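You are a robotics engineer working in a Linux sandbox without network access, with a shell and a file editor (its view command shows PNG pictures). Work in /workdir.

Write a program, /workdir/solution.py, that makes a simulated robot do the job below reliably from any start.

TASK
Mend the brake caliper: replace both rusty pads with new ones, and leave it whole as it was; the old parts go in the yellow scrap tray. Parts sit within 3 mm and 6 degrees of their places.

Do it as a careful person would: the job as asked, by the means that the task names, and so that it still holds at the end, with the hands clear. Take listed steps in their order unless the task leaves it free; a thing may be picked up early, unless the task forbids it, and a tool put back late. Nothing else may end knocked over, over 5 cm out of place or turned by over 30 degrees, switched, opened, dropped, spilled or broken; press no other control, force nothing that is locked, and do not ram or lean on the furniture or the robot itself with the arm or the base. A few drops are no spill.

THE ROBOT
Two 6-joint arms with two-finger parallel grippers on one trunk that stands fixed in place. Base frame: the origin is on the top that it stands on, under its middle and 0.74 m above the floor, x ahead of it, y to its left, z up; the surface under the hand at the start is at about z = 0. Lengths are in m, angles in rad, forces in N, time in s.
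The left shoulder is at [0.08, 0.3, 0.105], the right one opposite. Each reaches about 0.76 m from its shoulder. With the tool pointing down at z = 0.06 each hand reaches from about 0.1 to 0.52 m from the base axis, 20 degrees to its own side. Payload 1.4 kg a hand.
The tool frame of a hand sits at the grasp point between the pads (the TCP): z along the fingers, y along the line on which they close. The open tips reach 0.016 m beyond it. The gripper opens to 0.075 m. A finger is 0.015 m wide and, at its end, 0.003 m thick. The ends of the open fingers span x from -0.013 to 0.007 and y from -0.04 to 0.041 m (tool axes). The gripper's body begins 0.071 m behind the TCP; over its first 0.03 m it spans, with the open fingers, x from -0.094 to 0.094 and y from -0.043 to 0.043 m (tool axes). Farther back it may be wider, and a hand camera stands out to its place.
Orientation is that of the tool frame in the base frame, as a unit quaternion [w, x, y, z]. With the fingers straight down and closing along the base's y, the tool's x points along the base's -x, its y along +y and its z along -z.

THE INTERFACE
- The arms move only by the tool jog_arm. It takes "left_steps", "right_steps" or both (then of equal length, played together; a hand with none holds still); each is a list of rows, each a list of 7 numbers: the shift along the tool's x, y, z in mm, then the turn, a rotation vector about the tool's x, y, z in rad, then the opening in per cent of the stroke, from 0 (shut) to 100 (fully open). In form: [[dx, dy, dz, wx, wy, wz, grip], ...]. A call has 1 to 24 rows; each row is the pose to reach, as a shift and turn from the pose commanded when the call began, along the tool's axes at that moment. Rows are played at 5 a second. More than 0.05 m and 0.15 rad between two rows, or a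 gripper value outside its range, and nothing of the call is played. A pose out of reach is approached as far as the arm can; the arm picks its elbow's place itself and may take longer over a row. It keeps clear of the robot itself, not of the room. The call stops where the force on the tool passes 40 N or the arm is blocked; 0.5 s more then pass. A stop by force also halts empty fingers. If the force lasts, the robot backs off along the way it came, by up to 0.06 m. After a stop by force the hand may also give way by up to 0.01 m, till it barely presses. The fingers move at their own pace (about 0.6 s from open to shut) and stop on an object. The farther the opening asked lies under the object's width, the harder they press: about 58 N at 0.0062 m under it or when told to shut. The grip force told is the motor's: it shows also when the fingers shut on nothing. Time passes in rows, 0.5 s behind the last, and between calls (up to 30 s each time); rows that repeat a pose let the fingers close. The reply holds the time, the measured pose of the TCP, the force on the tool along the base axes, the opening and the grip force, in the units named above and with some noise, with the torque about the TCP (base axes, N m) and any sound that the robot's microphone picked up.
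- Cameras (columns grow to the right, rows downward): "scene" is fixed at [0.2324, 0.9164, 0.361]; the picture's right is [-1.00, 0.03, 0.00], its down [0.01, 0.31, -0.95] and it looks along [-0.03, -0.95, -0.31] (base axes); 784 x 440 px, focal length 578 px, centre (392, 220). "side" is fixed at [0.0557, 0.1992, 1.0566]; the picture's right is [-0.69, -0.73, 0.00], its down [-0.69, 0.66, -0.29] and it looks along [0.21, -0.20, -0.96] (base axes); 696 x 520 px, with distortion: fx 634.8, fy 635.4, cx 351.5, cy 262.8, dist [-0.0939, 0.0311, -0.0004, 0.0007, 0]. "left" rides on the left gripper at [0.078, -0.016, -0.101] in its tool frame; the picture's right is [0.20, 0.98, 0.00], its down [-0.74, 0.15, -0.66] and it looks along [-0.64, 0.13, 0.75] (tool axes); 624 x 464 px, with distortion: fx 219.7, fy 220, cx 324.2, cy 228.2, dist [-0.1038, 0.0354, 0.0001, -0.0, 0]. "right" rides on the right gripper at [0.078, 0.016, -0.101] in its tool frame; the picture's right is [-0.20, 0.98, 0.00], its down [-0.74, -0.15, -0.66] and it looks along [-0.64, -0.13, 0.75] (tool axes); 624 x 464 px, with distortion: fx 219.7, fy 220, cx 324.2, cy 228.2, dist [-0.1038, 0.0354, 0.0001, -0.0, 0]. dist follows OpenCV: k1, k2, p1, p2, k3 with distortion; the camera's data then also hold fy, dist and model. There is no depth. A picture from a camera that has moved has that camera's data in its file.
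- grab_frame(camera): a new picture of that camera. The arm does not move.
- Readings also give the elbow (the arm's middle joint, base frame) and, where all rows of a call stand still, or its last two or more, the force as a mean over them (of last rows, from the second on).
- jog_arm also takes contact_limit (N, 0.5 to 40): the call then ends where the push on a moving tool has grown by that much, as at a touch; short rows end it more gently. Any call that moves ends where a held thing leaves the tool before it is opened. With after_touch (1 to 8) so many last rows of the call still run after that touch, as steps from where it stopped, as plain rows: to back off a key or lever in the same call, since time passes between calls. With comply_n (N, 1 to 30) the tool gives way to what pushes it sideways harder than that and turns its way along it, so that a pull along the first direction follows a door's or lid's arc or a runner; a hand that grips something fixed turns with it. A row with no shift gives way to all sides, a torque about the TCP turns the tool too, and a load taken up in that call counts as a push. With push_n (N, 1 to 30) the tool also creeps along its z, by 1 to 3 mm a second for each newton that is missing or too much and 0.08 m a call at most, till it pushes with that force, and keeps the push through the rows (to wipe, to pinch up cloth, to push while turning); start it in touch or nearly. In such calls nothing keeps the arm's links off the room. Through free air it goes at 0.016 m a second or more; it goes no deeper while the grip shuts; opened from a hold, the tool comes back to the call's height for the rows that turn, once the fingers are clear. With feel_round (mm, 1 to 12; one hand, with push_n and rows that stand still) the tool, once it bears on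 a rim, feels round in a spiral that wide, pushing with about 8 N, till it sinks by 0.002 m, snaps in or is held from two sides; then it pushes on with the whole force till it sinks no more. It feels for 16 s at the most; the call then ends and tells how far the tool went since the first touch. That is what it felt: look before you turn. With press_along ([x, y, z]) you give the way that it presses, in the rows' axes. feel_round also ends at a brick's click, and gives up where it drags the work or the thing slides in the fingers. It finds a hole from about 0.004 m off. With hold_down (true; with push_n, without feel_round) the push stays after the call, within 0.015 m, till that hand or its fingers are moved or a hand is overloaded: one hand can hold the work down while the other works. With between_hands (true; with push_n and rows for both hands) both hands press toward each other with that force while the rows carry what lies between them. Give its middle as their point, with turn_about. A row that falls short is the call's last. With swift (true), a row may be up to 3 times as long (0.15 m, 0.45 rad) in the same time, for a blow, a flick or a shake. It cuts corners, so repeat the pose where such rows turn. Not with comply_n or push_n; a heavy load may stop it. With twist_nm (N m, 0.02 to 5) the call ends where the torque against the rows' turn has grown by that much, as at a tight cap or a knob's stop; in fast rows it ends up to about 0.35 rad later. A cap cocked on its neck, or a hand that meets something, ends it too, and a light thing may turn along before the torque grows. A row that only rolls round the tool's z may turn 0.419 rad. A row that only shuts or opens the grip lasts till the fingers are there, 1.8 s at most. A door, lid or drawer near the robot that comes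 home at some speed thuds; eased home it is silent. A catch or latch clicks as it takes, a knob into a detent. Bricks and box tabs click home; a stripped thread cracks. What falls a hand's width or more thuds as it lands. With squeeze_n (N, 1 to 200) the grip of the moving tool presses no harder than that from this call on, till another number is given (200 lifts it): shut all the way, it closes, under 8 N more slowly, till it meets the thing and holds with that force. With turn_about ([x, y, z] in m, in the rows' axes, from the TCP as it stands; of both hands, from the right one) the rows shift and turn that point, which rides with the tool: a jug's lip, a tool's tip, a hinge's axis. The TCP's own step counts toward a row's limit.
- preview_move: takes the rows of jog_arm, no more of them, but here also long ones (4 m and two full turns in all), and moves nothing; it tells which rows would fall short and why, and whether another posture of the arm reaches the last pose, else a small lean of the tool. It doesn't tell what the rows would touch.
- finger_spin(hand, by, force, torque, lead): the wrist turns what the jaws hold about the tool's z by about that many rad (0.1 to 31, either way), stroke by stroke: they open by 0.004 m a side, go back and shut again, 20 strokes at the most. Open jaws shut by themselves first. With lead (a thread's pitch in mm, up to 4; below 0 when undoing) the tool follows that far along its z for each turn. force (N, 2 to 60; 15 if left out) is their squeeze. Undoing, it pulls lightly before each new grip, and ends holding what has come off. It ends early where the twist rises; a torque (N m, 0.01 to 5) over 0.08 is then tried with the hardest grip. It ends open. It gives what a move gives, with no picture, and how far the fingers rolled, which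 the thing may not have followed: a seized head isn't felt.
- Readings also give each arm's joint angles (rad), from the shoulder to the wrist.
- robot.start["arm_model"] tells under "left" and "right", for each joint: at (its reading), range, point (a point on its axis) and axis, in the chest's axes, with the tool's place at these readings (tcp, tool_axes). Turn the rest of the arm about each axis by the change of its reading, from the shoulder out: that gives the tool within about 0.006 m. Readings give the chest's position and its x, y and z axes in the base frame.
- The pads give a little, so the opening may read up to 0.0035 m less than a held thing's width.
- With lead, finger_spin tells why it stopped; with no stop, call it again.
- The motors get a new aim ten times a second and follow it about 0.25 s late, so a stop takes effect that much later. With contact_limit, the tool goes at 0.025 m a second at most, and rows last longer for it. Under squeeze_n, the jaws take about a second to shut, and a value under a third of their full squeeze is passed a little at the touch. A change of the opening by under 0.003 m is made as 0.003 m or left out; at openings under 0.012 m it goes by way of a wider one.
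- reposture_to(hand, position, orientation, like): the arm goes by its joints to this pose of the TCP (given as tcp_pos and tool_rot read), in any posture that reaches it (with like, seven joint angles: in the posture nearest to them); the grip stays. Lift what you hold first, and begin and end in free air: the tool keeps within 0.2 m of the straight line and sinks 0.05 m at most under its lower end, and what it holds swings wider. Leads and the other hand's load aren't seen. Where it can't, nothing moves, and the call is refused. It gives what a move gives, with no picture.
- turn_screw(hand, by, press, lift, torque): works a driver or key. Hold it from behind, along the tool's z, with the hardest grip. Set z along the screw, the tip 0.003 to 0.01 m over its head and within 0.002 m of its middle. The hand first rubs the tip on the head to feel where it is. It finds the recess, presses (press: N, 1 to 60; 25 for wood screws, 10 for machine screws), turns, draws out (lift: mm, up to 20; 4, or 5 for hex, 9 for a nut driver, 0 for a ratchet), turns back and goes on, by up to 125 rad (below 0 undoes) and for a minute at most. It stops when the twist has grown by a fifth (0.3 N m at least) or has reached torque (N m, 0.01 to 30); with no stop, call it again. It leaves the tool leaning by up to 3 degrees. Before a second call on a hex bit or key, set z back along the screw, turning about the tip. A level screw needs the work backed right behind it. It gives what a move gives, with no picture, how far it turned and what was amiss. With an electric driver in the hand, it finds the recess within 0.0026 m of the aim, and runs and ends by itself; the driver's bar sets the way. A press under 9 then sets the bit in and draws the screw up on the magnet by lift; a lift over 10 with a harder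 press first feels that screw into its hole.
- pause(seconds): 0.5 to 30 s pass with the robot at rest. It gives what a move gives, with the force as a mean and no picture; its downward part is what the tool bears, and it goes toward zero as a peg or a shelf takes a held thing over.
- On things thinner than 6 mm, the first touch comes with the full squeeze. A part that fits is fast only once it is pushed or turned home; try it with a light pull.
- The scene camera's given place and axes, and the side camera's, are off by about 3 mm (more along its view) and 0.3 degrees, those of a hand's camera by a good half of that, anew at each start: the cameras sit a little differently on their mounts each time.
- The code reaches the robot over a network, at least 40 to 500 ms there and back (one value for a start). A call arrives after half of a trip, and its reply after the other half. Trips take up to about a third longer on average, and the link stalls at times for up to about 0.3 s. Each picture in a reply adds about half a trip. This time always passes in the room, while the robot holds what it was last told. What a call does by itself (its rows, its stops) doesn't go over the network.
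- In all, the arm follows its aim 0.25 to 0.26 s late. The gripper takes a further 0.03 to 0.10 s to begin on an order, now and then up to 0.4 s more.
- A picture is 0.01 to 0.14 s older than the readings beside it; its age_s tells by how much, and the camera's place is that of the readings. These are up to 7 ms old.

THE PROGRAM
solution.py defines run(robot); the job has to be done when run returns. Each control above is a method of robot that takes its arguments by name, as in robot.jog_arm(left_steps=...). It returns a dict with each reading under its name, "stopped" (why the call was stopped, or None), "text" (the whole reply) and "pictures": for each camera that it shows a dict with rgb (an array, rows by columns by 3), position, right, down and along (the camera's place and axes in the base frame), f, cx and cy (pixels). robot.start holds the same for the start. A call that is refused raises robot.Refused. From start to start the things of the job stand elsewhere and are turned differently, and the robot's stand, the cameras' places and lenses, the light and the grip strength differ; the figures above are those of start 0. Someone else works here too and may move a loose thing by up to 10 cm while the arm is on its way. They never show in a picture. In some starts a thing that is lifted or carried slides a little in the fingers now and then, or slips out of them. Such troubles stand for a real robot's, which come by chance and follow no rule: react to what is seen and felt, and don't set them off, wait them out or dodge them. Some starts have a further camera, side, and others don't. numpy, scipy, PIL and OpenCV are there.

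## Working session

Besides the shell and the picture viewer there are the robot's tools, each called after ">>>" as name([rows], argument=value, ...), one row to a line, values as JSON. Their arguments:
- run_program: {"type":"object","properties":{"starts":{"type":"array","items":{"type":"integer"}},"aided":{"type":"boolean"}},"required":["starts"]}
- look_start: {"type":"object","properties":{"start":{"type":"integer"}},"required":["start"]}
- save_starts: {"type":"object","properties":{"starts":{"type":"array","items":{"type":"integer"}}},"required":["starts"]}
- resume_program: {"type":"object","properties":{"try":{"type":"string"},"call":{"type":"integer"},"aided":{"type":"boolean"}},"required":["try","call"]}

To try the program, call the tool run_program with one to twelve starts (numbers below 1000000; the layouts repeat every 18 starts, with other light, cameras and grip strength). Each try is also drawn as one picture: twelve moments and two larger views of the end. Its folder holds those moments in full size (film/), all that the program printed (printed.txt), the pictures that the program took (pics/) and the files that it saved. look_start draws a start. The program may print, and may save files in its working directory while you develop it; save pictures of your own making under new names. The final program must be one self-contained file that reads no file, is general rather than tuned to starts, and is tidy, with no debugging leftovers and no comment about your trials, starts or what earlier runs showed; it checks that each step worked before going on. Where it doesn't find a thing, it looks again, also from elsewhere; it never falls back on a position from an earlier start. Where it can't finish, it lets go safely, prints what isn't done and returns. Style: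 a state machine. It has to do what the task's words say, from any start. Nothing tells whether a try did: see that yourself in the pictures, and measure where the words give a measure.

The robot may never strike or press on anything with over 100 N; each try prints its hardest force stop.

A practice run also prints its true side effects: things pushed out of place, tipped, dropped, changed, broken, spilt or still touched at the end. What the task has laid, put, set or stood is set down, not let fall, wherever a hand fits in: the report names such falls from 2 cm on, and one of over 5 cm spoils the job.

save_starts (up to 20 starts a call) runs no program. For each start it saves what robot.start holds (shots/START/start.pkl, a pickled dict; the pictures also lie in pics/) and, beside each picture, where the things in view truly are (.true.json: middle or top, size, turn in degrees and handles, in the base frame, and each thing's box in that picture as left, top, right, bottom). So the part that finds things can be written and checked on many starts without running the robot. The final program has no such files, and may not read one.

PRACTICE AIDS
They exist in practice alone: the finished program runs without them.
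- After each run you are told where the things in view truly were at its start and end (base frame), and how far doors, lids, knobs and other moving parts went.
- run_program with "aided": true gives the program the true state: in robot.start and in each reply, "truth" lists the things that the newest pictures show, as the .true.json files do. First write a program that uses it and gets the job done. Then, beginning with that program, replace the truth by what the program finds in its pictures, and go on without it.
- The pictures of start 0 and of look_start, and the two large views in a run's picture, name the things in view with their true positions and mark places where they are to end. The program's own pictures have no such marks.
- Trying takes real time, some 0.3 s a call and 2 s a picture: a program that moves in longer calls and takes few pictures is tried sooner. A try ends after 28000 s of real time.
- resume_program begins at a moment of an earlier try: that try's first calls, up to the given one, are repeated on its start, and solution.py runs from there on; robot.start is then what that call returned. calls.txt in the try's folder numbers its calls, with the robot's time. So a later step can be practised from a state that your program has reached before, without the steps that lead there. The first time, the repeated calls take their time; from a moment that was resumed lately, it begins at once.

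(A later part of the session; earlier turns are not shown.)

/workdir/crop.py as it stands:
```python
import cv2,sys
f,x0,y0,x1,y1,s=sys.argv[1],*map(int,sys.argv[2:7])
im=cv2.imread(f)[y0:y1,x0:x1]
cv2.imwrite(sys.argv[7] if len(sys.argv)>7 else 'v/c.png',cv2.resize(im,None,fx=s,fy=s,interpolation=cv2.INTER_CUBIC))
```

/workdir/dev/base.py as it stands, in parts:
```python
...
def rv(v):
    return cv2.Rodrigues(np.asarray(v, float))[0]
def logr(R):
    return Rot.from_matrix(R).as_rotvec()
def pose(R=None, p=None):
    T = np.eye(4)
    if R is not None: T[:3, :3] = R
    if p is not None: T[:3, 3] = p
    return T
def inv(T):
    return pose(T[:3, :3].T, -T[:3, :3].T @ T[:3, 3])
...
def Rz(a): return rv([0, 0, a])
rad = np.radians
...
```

View /workdir/v/c.png

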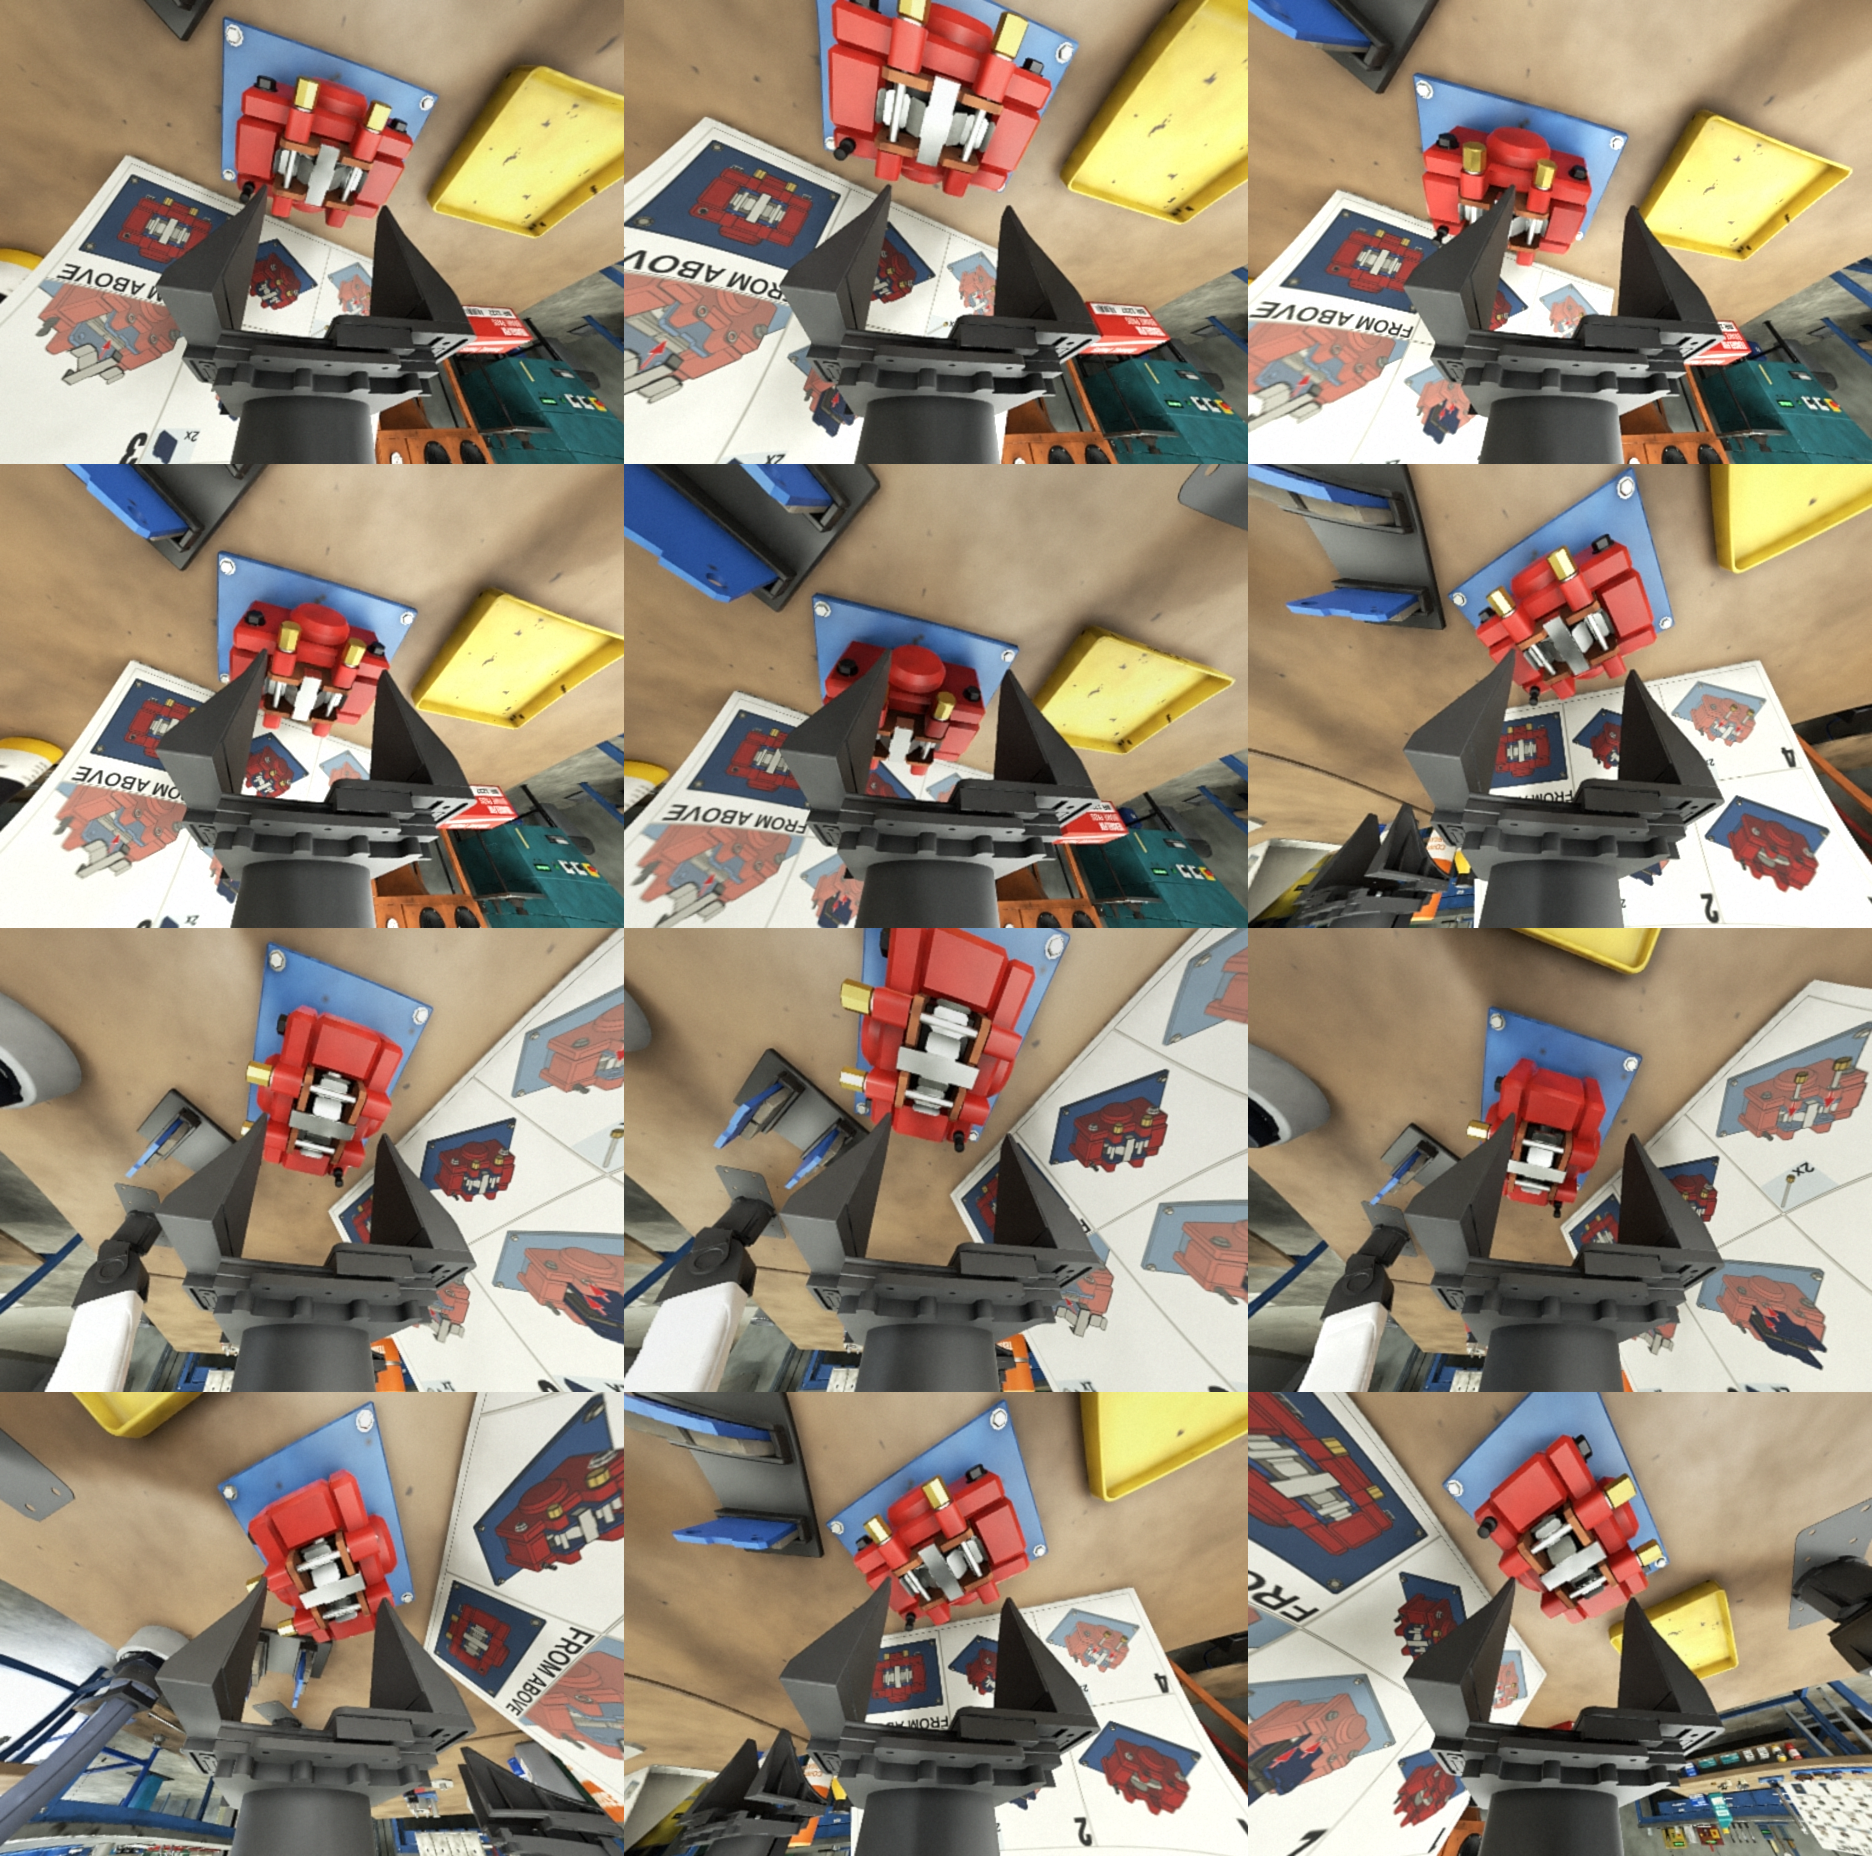

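```bash
cd /workdir; python3 crop.py runs/003_start0/pics/007_left.png 190 0 470 210 5 v/c1.png;python3 crop.py runs/003_start0/pics/024_left.png 200 0 450 230 5 v/c2.png
```

```text
(no output)
```

View /workdir/v/c1.png

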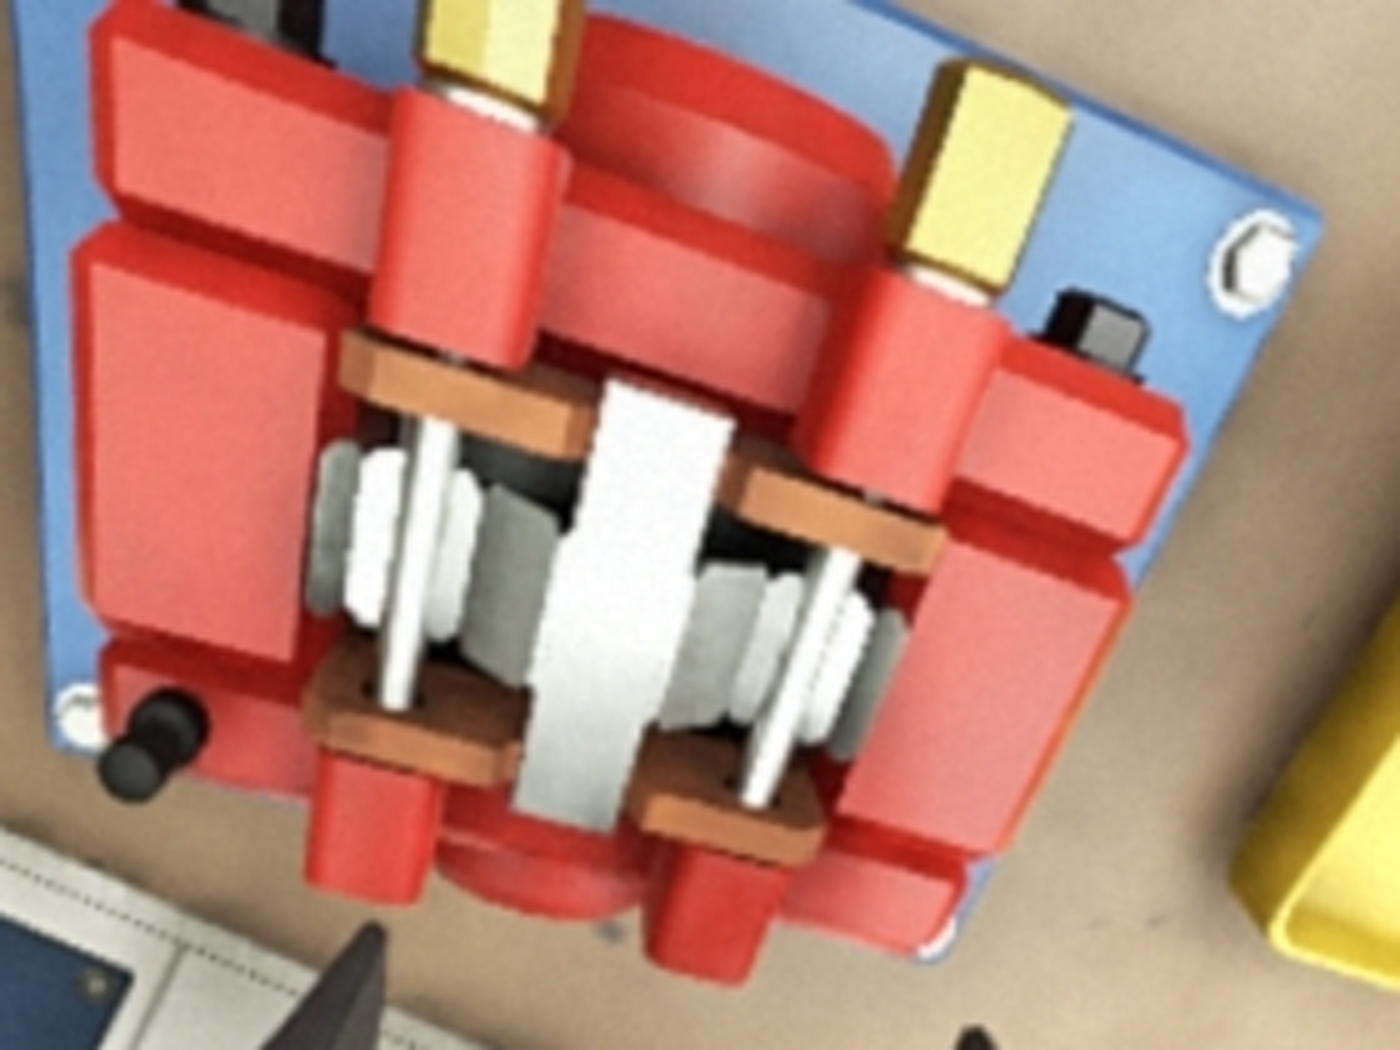

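View /workdir/v/c2.png

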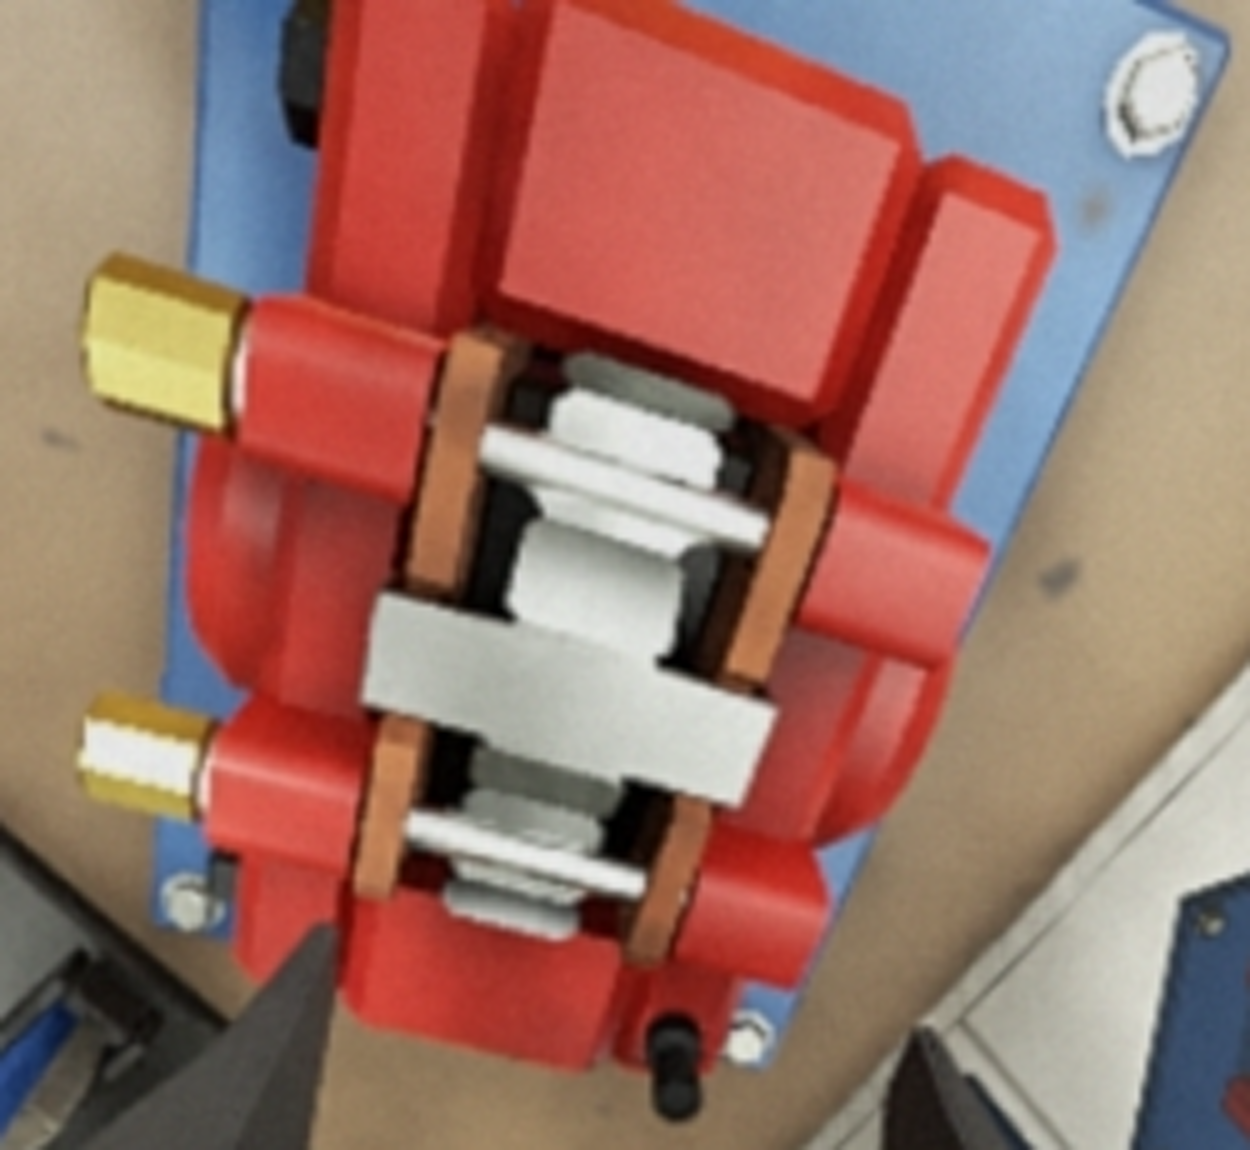

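```bash
cd /workdir; cat > dev/ba1.py <<'E'
exec(open('dev/base.py').read())
from scipy.optimize import least_squares
L=[l for l in pickle.load(open('runs/003_start0/log.pkl','rb')) if l['kind']=='pic' and l['cam']=='left']
def camT(p): 
    u,_,vt=np.linalg.svd(np.array([p['right'],p['down'],p['along']]).T); return pose(u@vt,p['position'])
def proj(p,T,X):
    Y=(np.atleast_2d(X)-T[:3,3])@T[:3,:3]; x=Y[:,:2]/Y[:,2:]
    r2=(x**2).sum(1,keepdims=True); d=p.get('dist',np.zeros(5))
    x=x*(1+d[0]*r2+d[1]*r2*r2)
    return x*[p['f'],p.get('fy',p['f'])]+[p['cx'],p['cy']]
P=dict(wx0=25,wx1=38,wy=60,wz=78,bx=18,by0=38,by1=62,bz=78,sw=6,px=70,py=95,pz=10,qx=60,qy=85,qz=15)
obs={1:((190,0),[((108,40),'-wx1,-wy,wz'),((115,180),'-wx0,-wy,wz'),((1180,445),'-wx1,wy,wz'),((1115,545),'-wx0,wy,wz'),
((92,258),'-bx,-by1,bz'),((325,330),'-bx,-by0,bz'),((293,660),'bx,-by0,bz'),((95,607),'bx,-by1,bz'),((945,543),'-bx,by0,bz'),((1125,598),'-bx,by1,bz'),((997,850),'bx,by1,bz'),((838,810),'bx,by0,bz'),
((608,380),'-25,-sw,94'),((735,420),'-25,sw,94'),((612,830),'25,sw,94'),((512,805),'25,-sw,94'),((1322,210),'-px,py,pz'),((1265,268),'-qx,qy,qz'),((50,745),'px,-py,pz')]),
7:((200,0),[((897,143),'bx,by1,bz'),((815,402),'bx,by0,bz'),((500,293),'-bx,by0,bz'),((945,190),'wx0,wy,wz'),((1037,235),'wx1,wy,wz'),((382,595),'-25,sw,94'),((775,710),'25,sw,94'),((738,808),'25,-sw,94'),((362,700),'-25,-sw,94'),
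((1228,38),'px,py,pz'),((1157,92),'qx,qy,qz'),((745,1040),'qx,-qy,qz'),((190,903),'-qx,-qy,qz'),((765,1070),'px,-py,pz'),((152,922),'-px,-py,pz')])}
C=np.array([.31,.05,0])
def res(v):
    d=dict(zip(P,v[12:])); out=[]
    for i,(k,(o,pts)) in enumerate(obs.items()):
        p=L[k]['pic']; T=camT(p); T=pose(rv(v[6*i:6*i+3])@T[:3,:3],T[:3,3]+v[6*i+3:6*i+6])
        X=np.array([eval(e,d) for _,e in pts])/1000+C
        out.append((proj(p,T,X)-(np.array([u for u,_ in pts])/5-.4+o)).ravel())
    return np.concatenate(out)
s=least_squares(res,np.r_[np.zeros(12),list(P.values())],x_scale='jac')
print(np.std(s.fun),s.x[:12].reshape(2,6)*[57,57,57,1e3,1e3,1e3],dict(zip(P,s.x[12:].round(1).tolist())))
# plate in fixed camera
d=pickle.load(open('shots/3/start.pkl','rb'))['pictures']['side']
T=camT(d)
def back(p,T,uv,z):
    x=cv2.undistortPoints(np.array([[uv]],float),np.array([[p['f'],0,p['cx']],[0,p['fy'],p['cy']],[0,0,1]]),p['dist'])[0,0]
    r=T[:3,:3]@np.r_[x,1]; return T[:3,3]+r*(z-T[2,3])/r[2]
for uv in [(563,692),(869,607),(943,818),(624,910)]: print(back(d,T,np.array(uv)/3-.33+[100,10],.015)-[.31,-.05,0])
E
python3 dev/ba1.py
```

```text
0.6002055838344048 [[ 1.9541  0.5134  5.0684  3.8736 -7.8419  3.6536]
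 [ 1.8891 -0.4412  5.0929 -8.2987  5.8637  7.1608]] {'wx0': 26.3, 'wx1': 38.2, 'wy': 63.3, 'wz': 76.1, 'bx': 19.3, 'by0': 39.5, 'by1': 65.4, 'bz': 78.0, 'sw': 6.8, 'px': 76.8, 'py': 102.3, 'pz': 3.8, 'qx': 66.7, 'qy': 92.6, 'qz': 10.6}
[0.0637 0.0917 0.015 ]
[ 0.0641 -0.0867  0.015 ]
[-0.0661 -0.087   0.015 ]
[-0.0662  0.0922  0.015 ]
```

```bash
cd /workdir; cat > dev/vis.py <<'E'
from scipy.spatial import ConvexHull
import itertools
RED, BLUE, BRASS, RUST, STEEL, DARK, TABLE, LINING, HAND = range(9)
# (redness, yellowness, log brightness) of each material, and their spread
LOOK = np.array([[.55, .05, -.5], [-.25, -.24, -.5], [.06, .45, -.3], [.24, .28, -.8], [0, .01, -.1], [0, .02, -1.6], [.10, .12, -.45], [.05, .09, -.9], [0, .01, -1.4]])
SPREAD = np.array([[.17, .08, .6], [.10, .09, .6], [.07, .13, .6], [.06, .08, .6], [.03, .035, .45], [.05, .06, .7], [.045, .05, .35], [.04, .05, .6], [.03, .04, .5]])

def block(x, y, z, c=0.):
    """Corners of a box whose edges are chamfered by c."""
    out = []
    for s in itertools.product((0, 1), repeat=3):
        corner = np.array([x[s[0]], y[s[1]], z[s[2]]], float)
        inward = np.sign([x[1] - x[0], y[1] - y[0], z[1] - z[0]]) * (1 - 2 * np.array(s))
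        out += [corner + c * inward * (np.arange(3) != k) for k in range(3)] if c else [corner]
    return np.array(out)

def lathe(axis, centre, profile, n=16, phase=0.):
    a = phase + np.arange(n) * 2 * np.pi / n
    pts = np.vstack([np.c_[np.full(n, h), centre[0] + r * np.cos(a), centre[1] + r * np.sin(a)] for h, r in profile])
    return pts[:, {0: [0, 1, 2], 1: [1, 0, 2], 2: [1, 2, 0]}[axis]]

def prism(axis, span, outline):
    pts = np.array([[h, u, v] for h in span for u, v in outline], float)
    return pts[:, {0: [0, 1, 2], 1: [1, 0, 2], 2: [1, 2, 0]}[axis]]

class Body:
    """A rigid thing made of convex parts (corners in mm, material)."""
    def __init__(s, parts, step=2.):
        s.verts = np.vstack([v for v, _ in parts]) / 1000
        s.material = np.array([m for _, m in parts])
        planes, first, rows, n1, n2, base = [], [], [], [], [], 0
        for k, (v, _) in enumerate(parts):
            hull = ConvexHull(v); eq = hull.equations
            first.append(len(planes))
            planes += list(np.unique(eq.round(5), axis=0) * [1, 1, 1, .001])
            for f, (tri, near) in enumerate(zip(hull.simplices, hull.neighbors)):
                for c, g in enumerate(near):
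                    if g < f or eq[f, :3] @ eq[g, :3] > .9995: continue
                    i, j = np.delete(tri, c)
                    n = int(np.linalg.norm(v[i] - v[j]) / step + .5)
                    for t in (np.arange(n) + .5) / max(n, 1):
                        rows.append((base + i, base + j, t, k)); n1.append(eq[f, :3]); n2.append(eq[g, :3])
            base += len(v)
        s.planes, s.first = np.array(planes, np.float32), np.array(first)
        rows = np.array(rows)
        s.i, s.j, s.t, s.part = rows[:, 0].astype(int), rows[:, 1].astype(int), rows[:, 2:3], rows[:, 3].astype(int)
        s.n1, s.n2 = np.array(n1), np.array(n2)
        s.pts = s.verts[s.i] * (1 - s.t) + s.verts[s.j] * s.t
        s.dirs = s.verts[s.j] - s.verts[s.i]; s.dirs /= np.linalg.norm(s.dirs, axis=1, keepdims=True)
        s.mid = (s.verts.min(0) + s.verts.max(0)) / 2; s.radius = np.linalg.norm(s.verts - s.mid, axis=1).max()
    def cast(s, T, rays):
        """Depth, material and face number where rays from the camera meet the body standing at T."""
        depth, mat, face = np.full(len(rays), np.inf), np.full(len(rays), -1), np.full(len(rays), -1)
        c = T[:3, :3] @ s.mid + T[:3, 3]
        near = np.flatnonzero(c @ c - (rays @ c) ** 2 / (rays ** 2).sum(1) < s.radius ** 2)
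        if len(near):
            eye = -T[:3, :3].T @ T[:3, 3]
            slope = s.planes[:, :3] @ (rays[near] @ T[:3, :3]).T.astype(np.float32)
            slope[slope == 0] = 1e-9
            t = -(s.planes[:, :3] @ eye + s.planes[:, 3]).astype(np.float32)[:, None] / slope
            tin = np.where(slope < 0, t, -np.inf)
            enter = np.maximum.reduceat(tin, s.first)
            leave = np.minimum.reduceat(np.where(slope > 0, t, np.inf), s.first)
            enter[(enter > leave) | (enter <= 0)] = np.inf
            k = enter.argmin(0); d = enter[k, np.arange(len(near))]
            hit = np.isfinite(d)
            depth[near], mat[near] = d, np.where(hit, s.material[k], -1)
            face[near] = np.where(hit, (tin == d).argmax(0), -1)
        return depth, mat, face

class View:
    def __init__(s, pic):
        s.rgb = pic['rgb']; s.h, s.w = s.rgb.shape[:2]
        u, _, vt = np.linalg.svd(np.array([pic['right'], pic['down'], pic['along']]).T)
        s.T = pose(u @ vt, pic['position'])
        s.K = np.array([[pic['f'], 0, pic['cx'] - .5], [0, pic.get('fy', pic['f']), pic['cy'] - .5], [0, 0, 1]])
        s.dist = np.array(pic.get('dist', np.zeros(5)), float)
        img = s.rgb.astype(np.float32) / 255
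        s.img = img
        soft = cv2.GaussianBlur(img, (0, 0), .6) + .03
        r, g, b = soft[..., 0], soft[..., 1], soft[..., 2]
        s.feat = np.dstack([(r - g) / (r + g), (g - b) / (g + b), np.log(soft.max(2))])
    def project(s, X):
        x = X[..., :2] / np.maximum(X[..., 2:], 1e-3)
        r2 = np.minimum((x ** 2).sum(-1, keepdims=True), 6)
        k1, k2, p1, p2, k3 = s.dist
        xy = x[..., :1] * x[..., 1:]
        x = x * (1 + r2 * (k1 + r2 * (k2 + r2 * k3))) + 2 * xy * [p1, p2] + (r2 + 2 * x ** 2) * [p2, p1]
        return x * [s.K[0, 0], s.K[1, 1]] + s.K[:2, 2]
    def rays(s, uv):
        x = cv2.undistortPointsIter(np.asarray(uv, float).reshape(-1, 1, 2), s.K, s.dist, None, None, (cv2.TERM_CRITERIA_COUNT, 20, 0)).reshape(-1, 2)
        return np.c_[x, np.ones(len(x))]
    def inside(s, uv, margin=3):
        return (uv[..., 0] > margin) & (uv[..., 0] < s.w - 1 - margin) & (uv[..., 1] > margin) & (uv[..., 1] < s.h - 1 - margin)
    def sample(s, img, uv):
        uv = uv.astype(np.float32)
        return cv2.remap(img, uv[..., 0], uv[..., 1], cv2.INTER_LINEAR, borderMode=cv2.BORDER_REPLICATE)

def apply(T, X): return X @ T[:3, :3].T + T[:3, 3]
def cast(scene, rays):
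    depth, mat, face = np.full(len(rays), np.inf), np.full(len(rays), TABLE), np.full(len(rays), -1)
    for k, (body, T) in enumerate(scene):
        d, m, f = body.cast(T, rays); c = d < depth
        depth[c], mat[c], face[c] = d[c], m[c], f[c] + 10000 * k
    return depth, mat, face

def edges(view, body, T, others=(), gap=1.5):
    """The body's edge points in sight: index, pixel, normal, and the material and face on either side."""
    X = apply(T, body.pts); sight = body.pts + T[:3, :3].T @ T[:3, 3]
    f1, f2 = (body.n1 * sight).sum(1) < 0, (body.n2 * sight).sum(1) < 0
    uv = view.project(X)
    k = np.flatnonzero(((f1 != f2) | (f1 & ((body.n1 * body.n2).sum(1) < .88))) & view.inside(uv) & (X[:, 2] > .02))
    if len(k) == 0: return None
    scene = [(body, T)] + list(others)
    k = k[cast(scene, X[k] / X[k, 2:])[0] > X[k, 2] - .0004]
    if len(k) == 0: return None
    tang = view.project(X[k] + 1e-4 * body.dirs[k] @ T[:3, :3].T) - uv[k]
    tang /= np.linalg.norm(tang, axis=1, keepdims=True) + 1e-12
    nrm = tang[:, ::-1] * [1, -1]
    _, mat, face = cast(scene, view.rays(np.vstack([uv[k] - gap * nrm, uv[k] + gap * nrm])))
    mat, face = mat.reshape(2, -1).T, face.reshape(2, -1).T
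    ok = face[:, 0] != face[:, 1]
    return k[ok], uv[k][ok], nrm[ok], mat[ok], face[ok]

def measure(view, uv, nrm, mat, reach):
    """Offset along each normal to the best step in the picture, and its strength."""
    offs = np.arange(-reach - 1, reach + 1.01, .5)
    line = uv[:, None] + offs[None, :, None] * nrm[:, None]
    tang = nrm[:, None, ::-1] * [1, -1]
    feat = sum(view.sample(view.feat, line + t * tang) for t in (-1, 0, 1)) / 3
    rgb = sum(view.sample(view.img, line + t * tang) for t in (-1, 0, 1)) / 3
    size = np.linalg.norm(rgb[:, 3:-1] - rgb[:, 1:-3], axis=2)
    grad = (feat[:, 4:] - feat[:, :-4]) * [1, 1, .25]
    want = (LOOK[mat[:, 1]] - LOOK[mat[:, 0]]) * [1, 1, .25]
    norm = np.linalg.norm(want, axis=1, keepdims=True)
    along = np.einsum('nkc,nc->nk', grad, want / (norm + 1e-9))
    distinct = norm > .15
    offs = offs[2:-2]
    score = np.where(distinct, np.sqrt(np.clip(along, 0, None) * size), size * .5)
    best = (score * np.exp(-.5 * (offs / (reach * .9)) ** 2)).argmax(1)
    rows = np.arange(len(uv))
    for _ in range(2):
        best = np.clip(best, 1, len(offs) - 2)
        best = best - 1 + np.stack([size[rows, best + d] for d in (-1, 0, 1)]).argmax(0)
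    best = np.clip(best, 1, len(offs) - 2)
    a, b, c = (size[rows, best + d] for d in (-1, 0, 1))
    peak = (b >= a) & (b >= c)
    off = offs[best] + .25 * np.clip((c - a) / np.maximum(2 * b - a - c, 1e-6), -1, 1)
    return off, np.where(peak, np.clip((score[rows, best] - .015) / .06, 0, 1), 0), distinct[:, 0]

def jacobian(view, X, nrm, centre):
    uv = view.project(X)
    g = np.stack([((view.project(X + 1e-5 * e) - uv) * nrm).sum(1) / 1e-5 for e in np.eye(3)], 1)
    return np.hstack([g, np.cross(X - centre, g)])

def fit(view, body, T, others=(), reaches=(12, 8, 5, 3, 2, 2), sig=(.02, .1)):
    T0 = T.copy(); T = T.copy()
    W = np.diag([1 / sig[0] ** 2] * 3 + [1 / sig[1] ** 2] * 3)
    for reach in reaches:
        e = edges(view, body, T, others)
        if e is None or len(e[0]) < 10: return T, 0, 0
        k, uv, nrm, mat, face = e
        off, w0, distinct = measure(view, uv, nrm, mat, reach)
        w0 = w0 * np.where(distinct, 1, .5 if reach <= 3 else 0) * (mat != HAND).all(1)
        goal = uv + off[:, None] * nrm
        for it in range(4):
            X = apply(T, body.pts[k]); c = apply(T, body.mid)
            r = ((goal - view.project(X)) * nrm).sum(1)
            J = jacobian(view, X, nrm, c)
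            scale = max(.5, reach * .4 / (1 + it))
            w = w0 / (1 + (r / scale) ** 2) ** 2 / (4 * scale) ** 2
            drift = np.r_[c - apply(T0, body.mid), logr(T[:3, :3] @ T0[:3, :3].T)]
            d = np.linalg.solve(J.T @ (J * w[:, None]) + W, J.T @ (w * r) - W @ drift)
            T = pose(None, c + d[:3]) @ pose(rv(d[3:])) @ pose(None, -c) @ T
    good = (np.abs(r) < 1) & (w0 > .2)
    return T, good[distinct].mean(), good.sum()

def overlay(view, scene, box=None, scale=4, flip=False):
    im = cv2.resize(view.rgb[..., ::-1], None, fx=scale, fy=scale, interpolation=cv2.INTER_CUBIC)
    allp = []
    for n, (b, T) in enumerate(scene):
        e = edges(view, b, T, [x for m, x in enumerate(scene) if m != n], gap=.5)
        if e is None: continue
        if b.material[0] != HAND: allp.append(e[1])
        for p in (e[1] + .5) * scale - .5:
            cv2.circle(im, (int(round(p[0] * 16)), int(round(p[1] * 16))), 16, [(0, 255, 0), (255, 255, 0), (255, 0, 255), (0, 255, 255), (0, 0, 255)][n % 5], -1, cv2.LINE_AA, 4)
    if box is None:
        p = np.vstack(allp); box = np.r_[np.maximum(p.min(0) - 8, 0), p.max(0) + 8].astype(int)
    return im[box[1] * scale:box[3] * scale, box[0] * scale:box[2] * scale]
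E
cat > dev/models.py <<'E'
PAR = dict(px=75, py=100, pz=8, pc=1., wx0=22.3, wx1=41, wy=65, wz0=8, wz=76, wc=3.5, bx=22, by0=35.5, by1=67, bz0=30, bz=78, bc=3,
           lx0=22.5, lx1=41, lw=8, lz=95, lc=3, ly=24, sr=22, sz=50, sx=54, sc=3.5, qx=65, qy=90, qr=6.5, qz=9.5, hr=4.6, hz=13.5,
           kx=31.5, ky=54, kz=90, kr=3.5, tx=47, ty=52, tz=55, tr=6.5,
           # pad: x=0 is the back face, the lining lies toward +x; z=0 its foot
           dw=34, dt=5, dh=66, dc=4, nw0=7, nw1=10, nz=62, ew=32, et=15, ez0=2, ez1=46, ec=1.5, db=21.5,
           # pin: x=0 is the outer face of the head
           ph=16.5, pr=7.5, pw=18, pwr=5.5, ps=2.3, pl=103, pe=59.5, pzz=87.5,
           # spring: z=0 is its foot
           gx=25, gw=6, gt=1.2, gl=6, gwx=10, g1=7, g2=17, g3=31, g4=36, gz1=12, gz2=1, gz4=4, gh=13)
def caliper_parts(p):
    globals().update({'_' + k: v for k, v in p.items()})
    parts = [(block((-_px, _px), (-_py, _py), (0, _pz), _pc), BLUE)]
    for s in (-1, 1):
        parts += [(block((s * _wx0, s * _wx1), (-_wy, _wy), (_wz0, _wz), _wc), RED),
                  (block((-_bx, _bx), (s * _by0, s * _by1), (_bz0, _bz), _bc), RED),
                  (lathe(0, (0, _sz), [(s * 39, _sr), (s * (_sx - _sc), _sr), (s * _sx, _sr - _sc)], 24), RED),
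                  (lathe(0, (s * _ty, _tz), [(-40, _tr), (-_tx, _tr)], 6), DARK)]
        for t in (-1, 1):
            y = t * _ly
            parts += [(prism(0, (s * _lx0, s * _lx1), [(y + u * a, z) for u in (-1, 1) for a, z in ((_lw, 70), (_lw, _lz - _lc), (_lw - .29 * _lc, _lz - .29 * _lc), (_lw - _lc, _lz))]), RED),
                      (lathe(2, (s * _qx, t * _qy), [(_pz, _qr), (_qz, _qr)], 12), STEEL),
                      (lathe(2, (s * _qx, t * _qy), [(_pz, _hr), (_hz, _hr)], 6), STEEL)]
    parts += [(lathe(2, (_kx, -_ky), [(_wz, _kr), (_kz, _kr)], 10), DARK)]
    return parts
def pad_parts(p, paint=BLUE, lining=LINING):
    globals().update({'_' + k: v for k, v in p.items()})
    parts = [(prism(0, (0, _dt), [(s * a, z) for s in (-1, 1) for a, z in ((_dw - 2, 0), (_dw, 2), (_dw, _nz))]), paint),
             (block((_dt - 2, _et), (-_ew, _ew), (_ez0, _ez1), _ec), lining)]
    return parts + [(prism(0, (0, _dt), [(s * a, z) for a, z in ((_nw0, _nz - 1), (_nw0, _nz), (_nw1, _dh), (_dw - _dc, _dh), (_dw, _dh - _dc + .01), (_dw, _nz - 1))]), paint) for s in (-1, 1)]
def pin_parts(p):
    globals().update({'_' + k: v for k, v in p.items()})
    return [(lathe(0, (0, 0), [(0, _pr - 1), (1, _pr), (_ph - 1, _pr), (_ph, _pr - 1)], 6, np.pi / 6), BRASS),
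            (lathe(0, (0, 0), [(_ph, _pwr), (_pw, _pwr)], 12), STEEL),
            (lathe(0, (0, 0), [(_ph, _ps), (_pl - 4, _ps), (_pl, 1)], 12), STEEL)]
def spring_parts(p):
    globals().update({'_' + k: v for k, v in p.items()})
    parts = [(block((-_gx, _gx), (-_gw, _gw), (_gh - _gt, _gh)), STEEL)]
    for s in (-1, 1):
        parts.append((block((s * (_gx - _gt), s * _gx), (-_gw, _gw), (_gh - _gl, _gh - .1)), STEEL))
        path = [(0, _gz1), (_g1, _gz1), (_g2, _gz2), (_g3, _gz2), (_g4, _gz4)]
        for (y0, z0), (y1, z1) in zip(path, path[1:]):
            parts.append((prism(0, (-_gwx, _gwx), [(s * y0, z0), (s * y1, z1), (s * y1, z1 - 1), (s * y0, z0 - 1)]), STEEL))
    return parts
def moved(parts, T):
    return [(v @ T[:3, :3].T + T[:3, 3], m) for v, m in parts]
def full_parts(p):
    out = caliper_parts(p)
    for s in (-1, 1):
        out += moved(pad_parts(p, RUST, DARK), pose(Rz(0 if s < 0 else np.pi), [s * p['db'], 0, 30]))
        out += moved(pin_parts(p), pose(None, [-p['pe'], s * p['ly'], p['pzz']]))
    return out + moved(spring_parts(p), pose(None, [0, 0, 81]))
def finger_parts(s):
    return [(np.array([[x, s * y, z] for x, y, z in [(7, 0, 16), (-7, 0, 16), (7, 3, 16), (-7, 3, 16), (9, 0, -71), (9, 25, -71), (9, 25, -40), (-94, 0, -71), (-94, 15, -71), (-94, 0, -60)]], float), HAND)]
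PALM = [(block((-94, 30), (-60, 60), (-130, -68)), HAND)]
E
cat > dev/t1.py <<'E'
for f in ('base','vis','models'): exec(open(f'dev/{f}.py').read())
L=[l for l in pickle.load(open('runs/003_start0/log.pkl','rb')) if l['kind']=='pic' and l['cam']=='left']
B=Body(full_parts(PAR)); F=[Body(finger_parts(s)) for s in (-1,1)]; PB=Body(PALM)
print(len(B.planes),len(B.pts))
C=pose(None,[.31,.05,0]); out=[]
for n,l in enumerate(L):
    v=View(l['pic']); T=l['T']
    tool=inv(v.T)@T
    hand=[(F[0],tool@pose(None,[0,-.0375,0])),(F[1],tool@pose(None,[0,.0375,0])),(PB,tool)]
    Tc=pose(None,T[:3,3])@pose(rv(rad([1.9,0,5])),[0,0,.005])@pose(None,-T[:3,3])@v.T
    t0=time.time()
    P,q,cnt=fit(v,B,inv(Tc)@C,hand,reaches=(20,15,12,8,5,3,2,2))
    true=C@inv(P)@tool
    print(n,round(time.time()-t0,2),round(q,2),cnt,(true[:3,3]-T[:3,3])*1000,np.degrees(logr(true[:3,:3]@T[:3,:3].T)))
    out.append(P)
    if n in (1,7,4,8): cv2.imwrite(f'v/o{n}.png',overlay(v,[(B,P)]+hand,scale=5))
pickle.dump(out,open('dev/p003.pkl','wb'))
E
python3 dev/t1.py
```

```text
672 10033
0 0.87 0.66 1671 [1.8794 2.6812 0.0119] [1.5557 0.3936 4.7927]
1 0.74 0.66 1533 [1.2425 2.6642 0.1724] [1.5957 0.0933 4.9049]
2 0.74 0.64 1346 [2.99   3.6079 0.4586] [2.0417 0.7324 4.9711]
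3 0.74 0.66 1382 [3.2146 3.4533 0.5694] [1.8307 0.4058 4.8246]
4 0.6 0.68 913 [4.4814 4.3916 0.8409] [1.9622 0.796  4.9971]
5 0.79 0.65 1699 [-1.2341  4.1856  0.3215] [ 1.7912 -0.1454  4.919 ]
6 0.81 0.71 1729 [-1.0564  9.6331  0.1544] [ 1.9351 -0.2587  5.061 ]
7 0.71 0.73 1589 [-0.5096 10.3538  0.2734] [ 1.6137 -0.1513  5.1486]
8 0.74 0.74 1488 [-2.306   8.5626  1.2143] [2.2815 0.0357 5.1248]
9 0.8 0.26 690 [ 0.6464  1.6769 -0.0931] [ 1.146  -0.1362  5.5155]
10 0.87 0.67 1787 [-1.2305  4.4182  0.4654] [ 1.8966 -0.1556  4.8142]
11 0.79 0.71 1734 [ 4.5785  3.551  -2.102 ] [1.948  0.0418 4.7494]
12 0.82 0.68 1716 [2.7231 3.8438 0.1229] [1.6999 0.3487 5.038 ]
```

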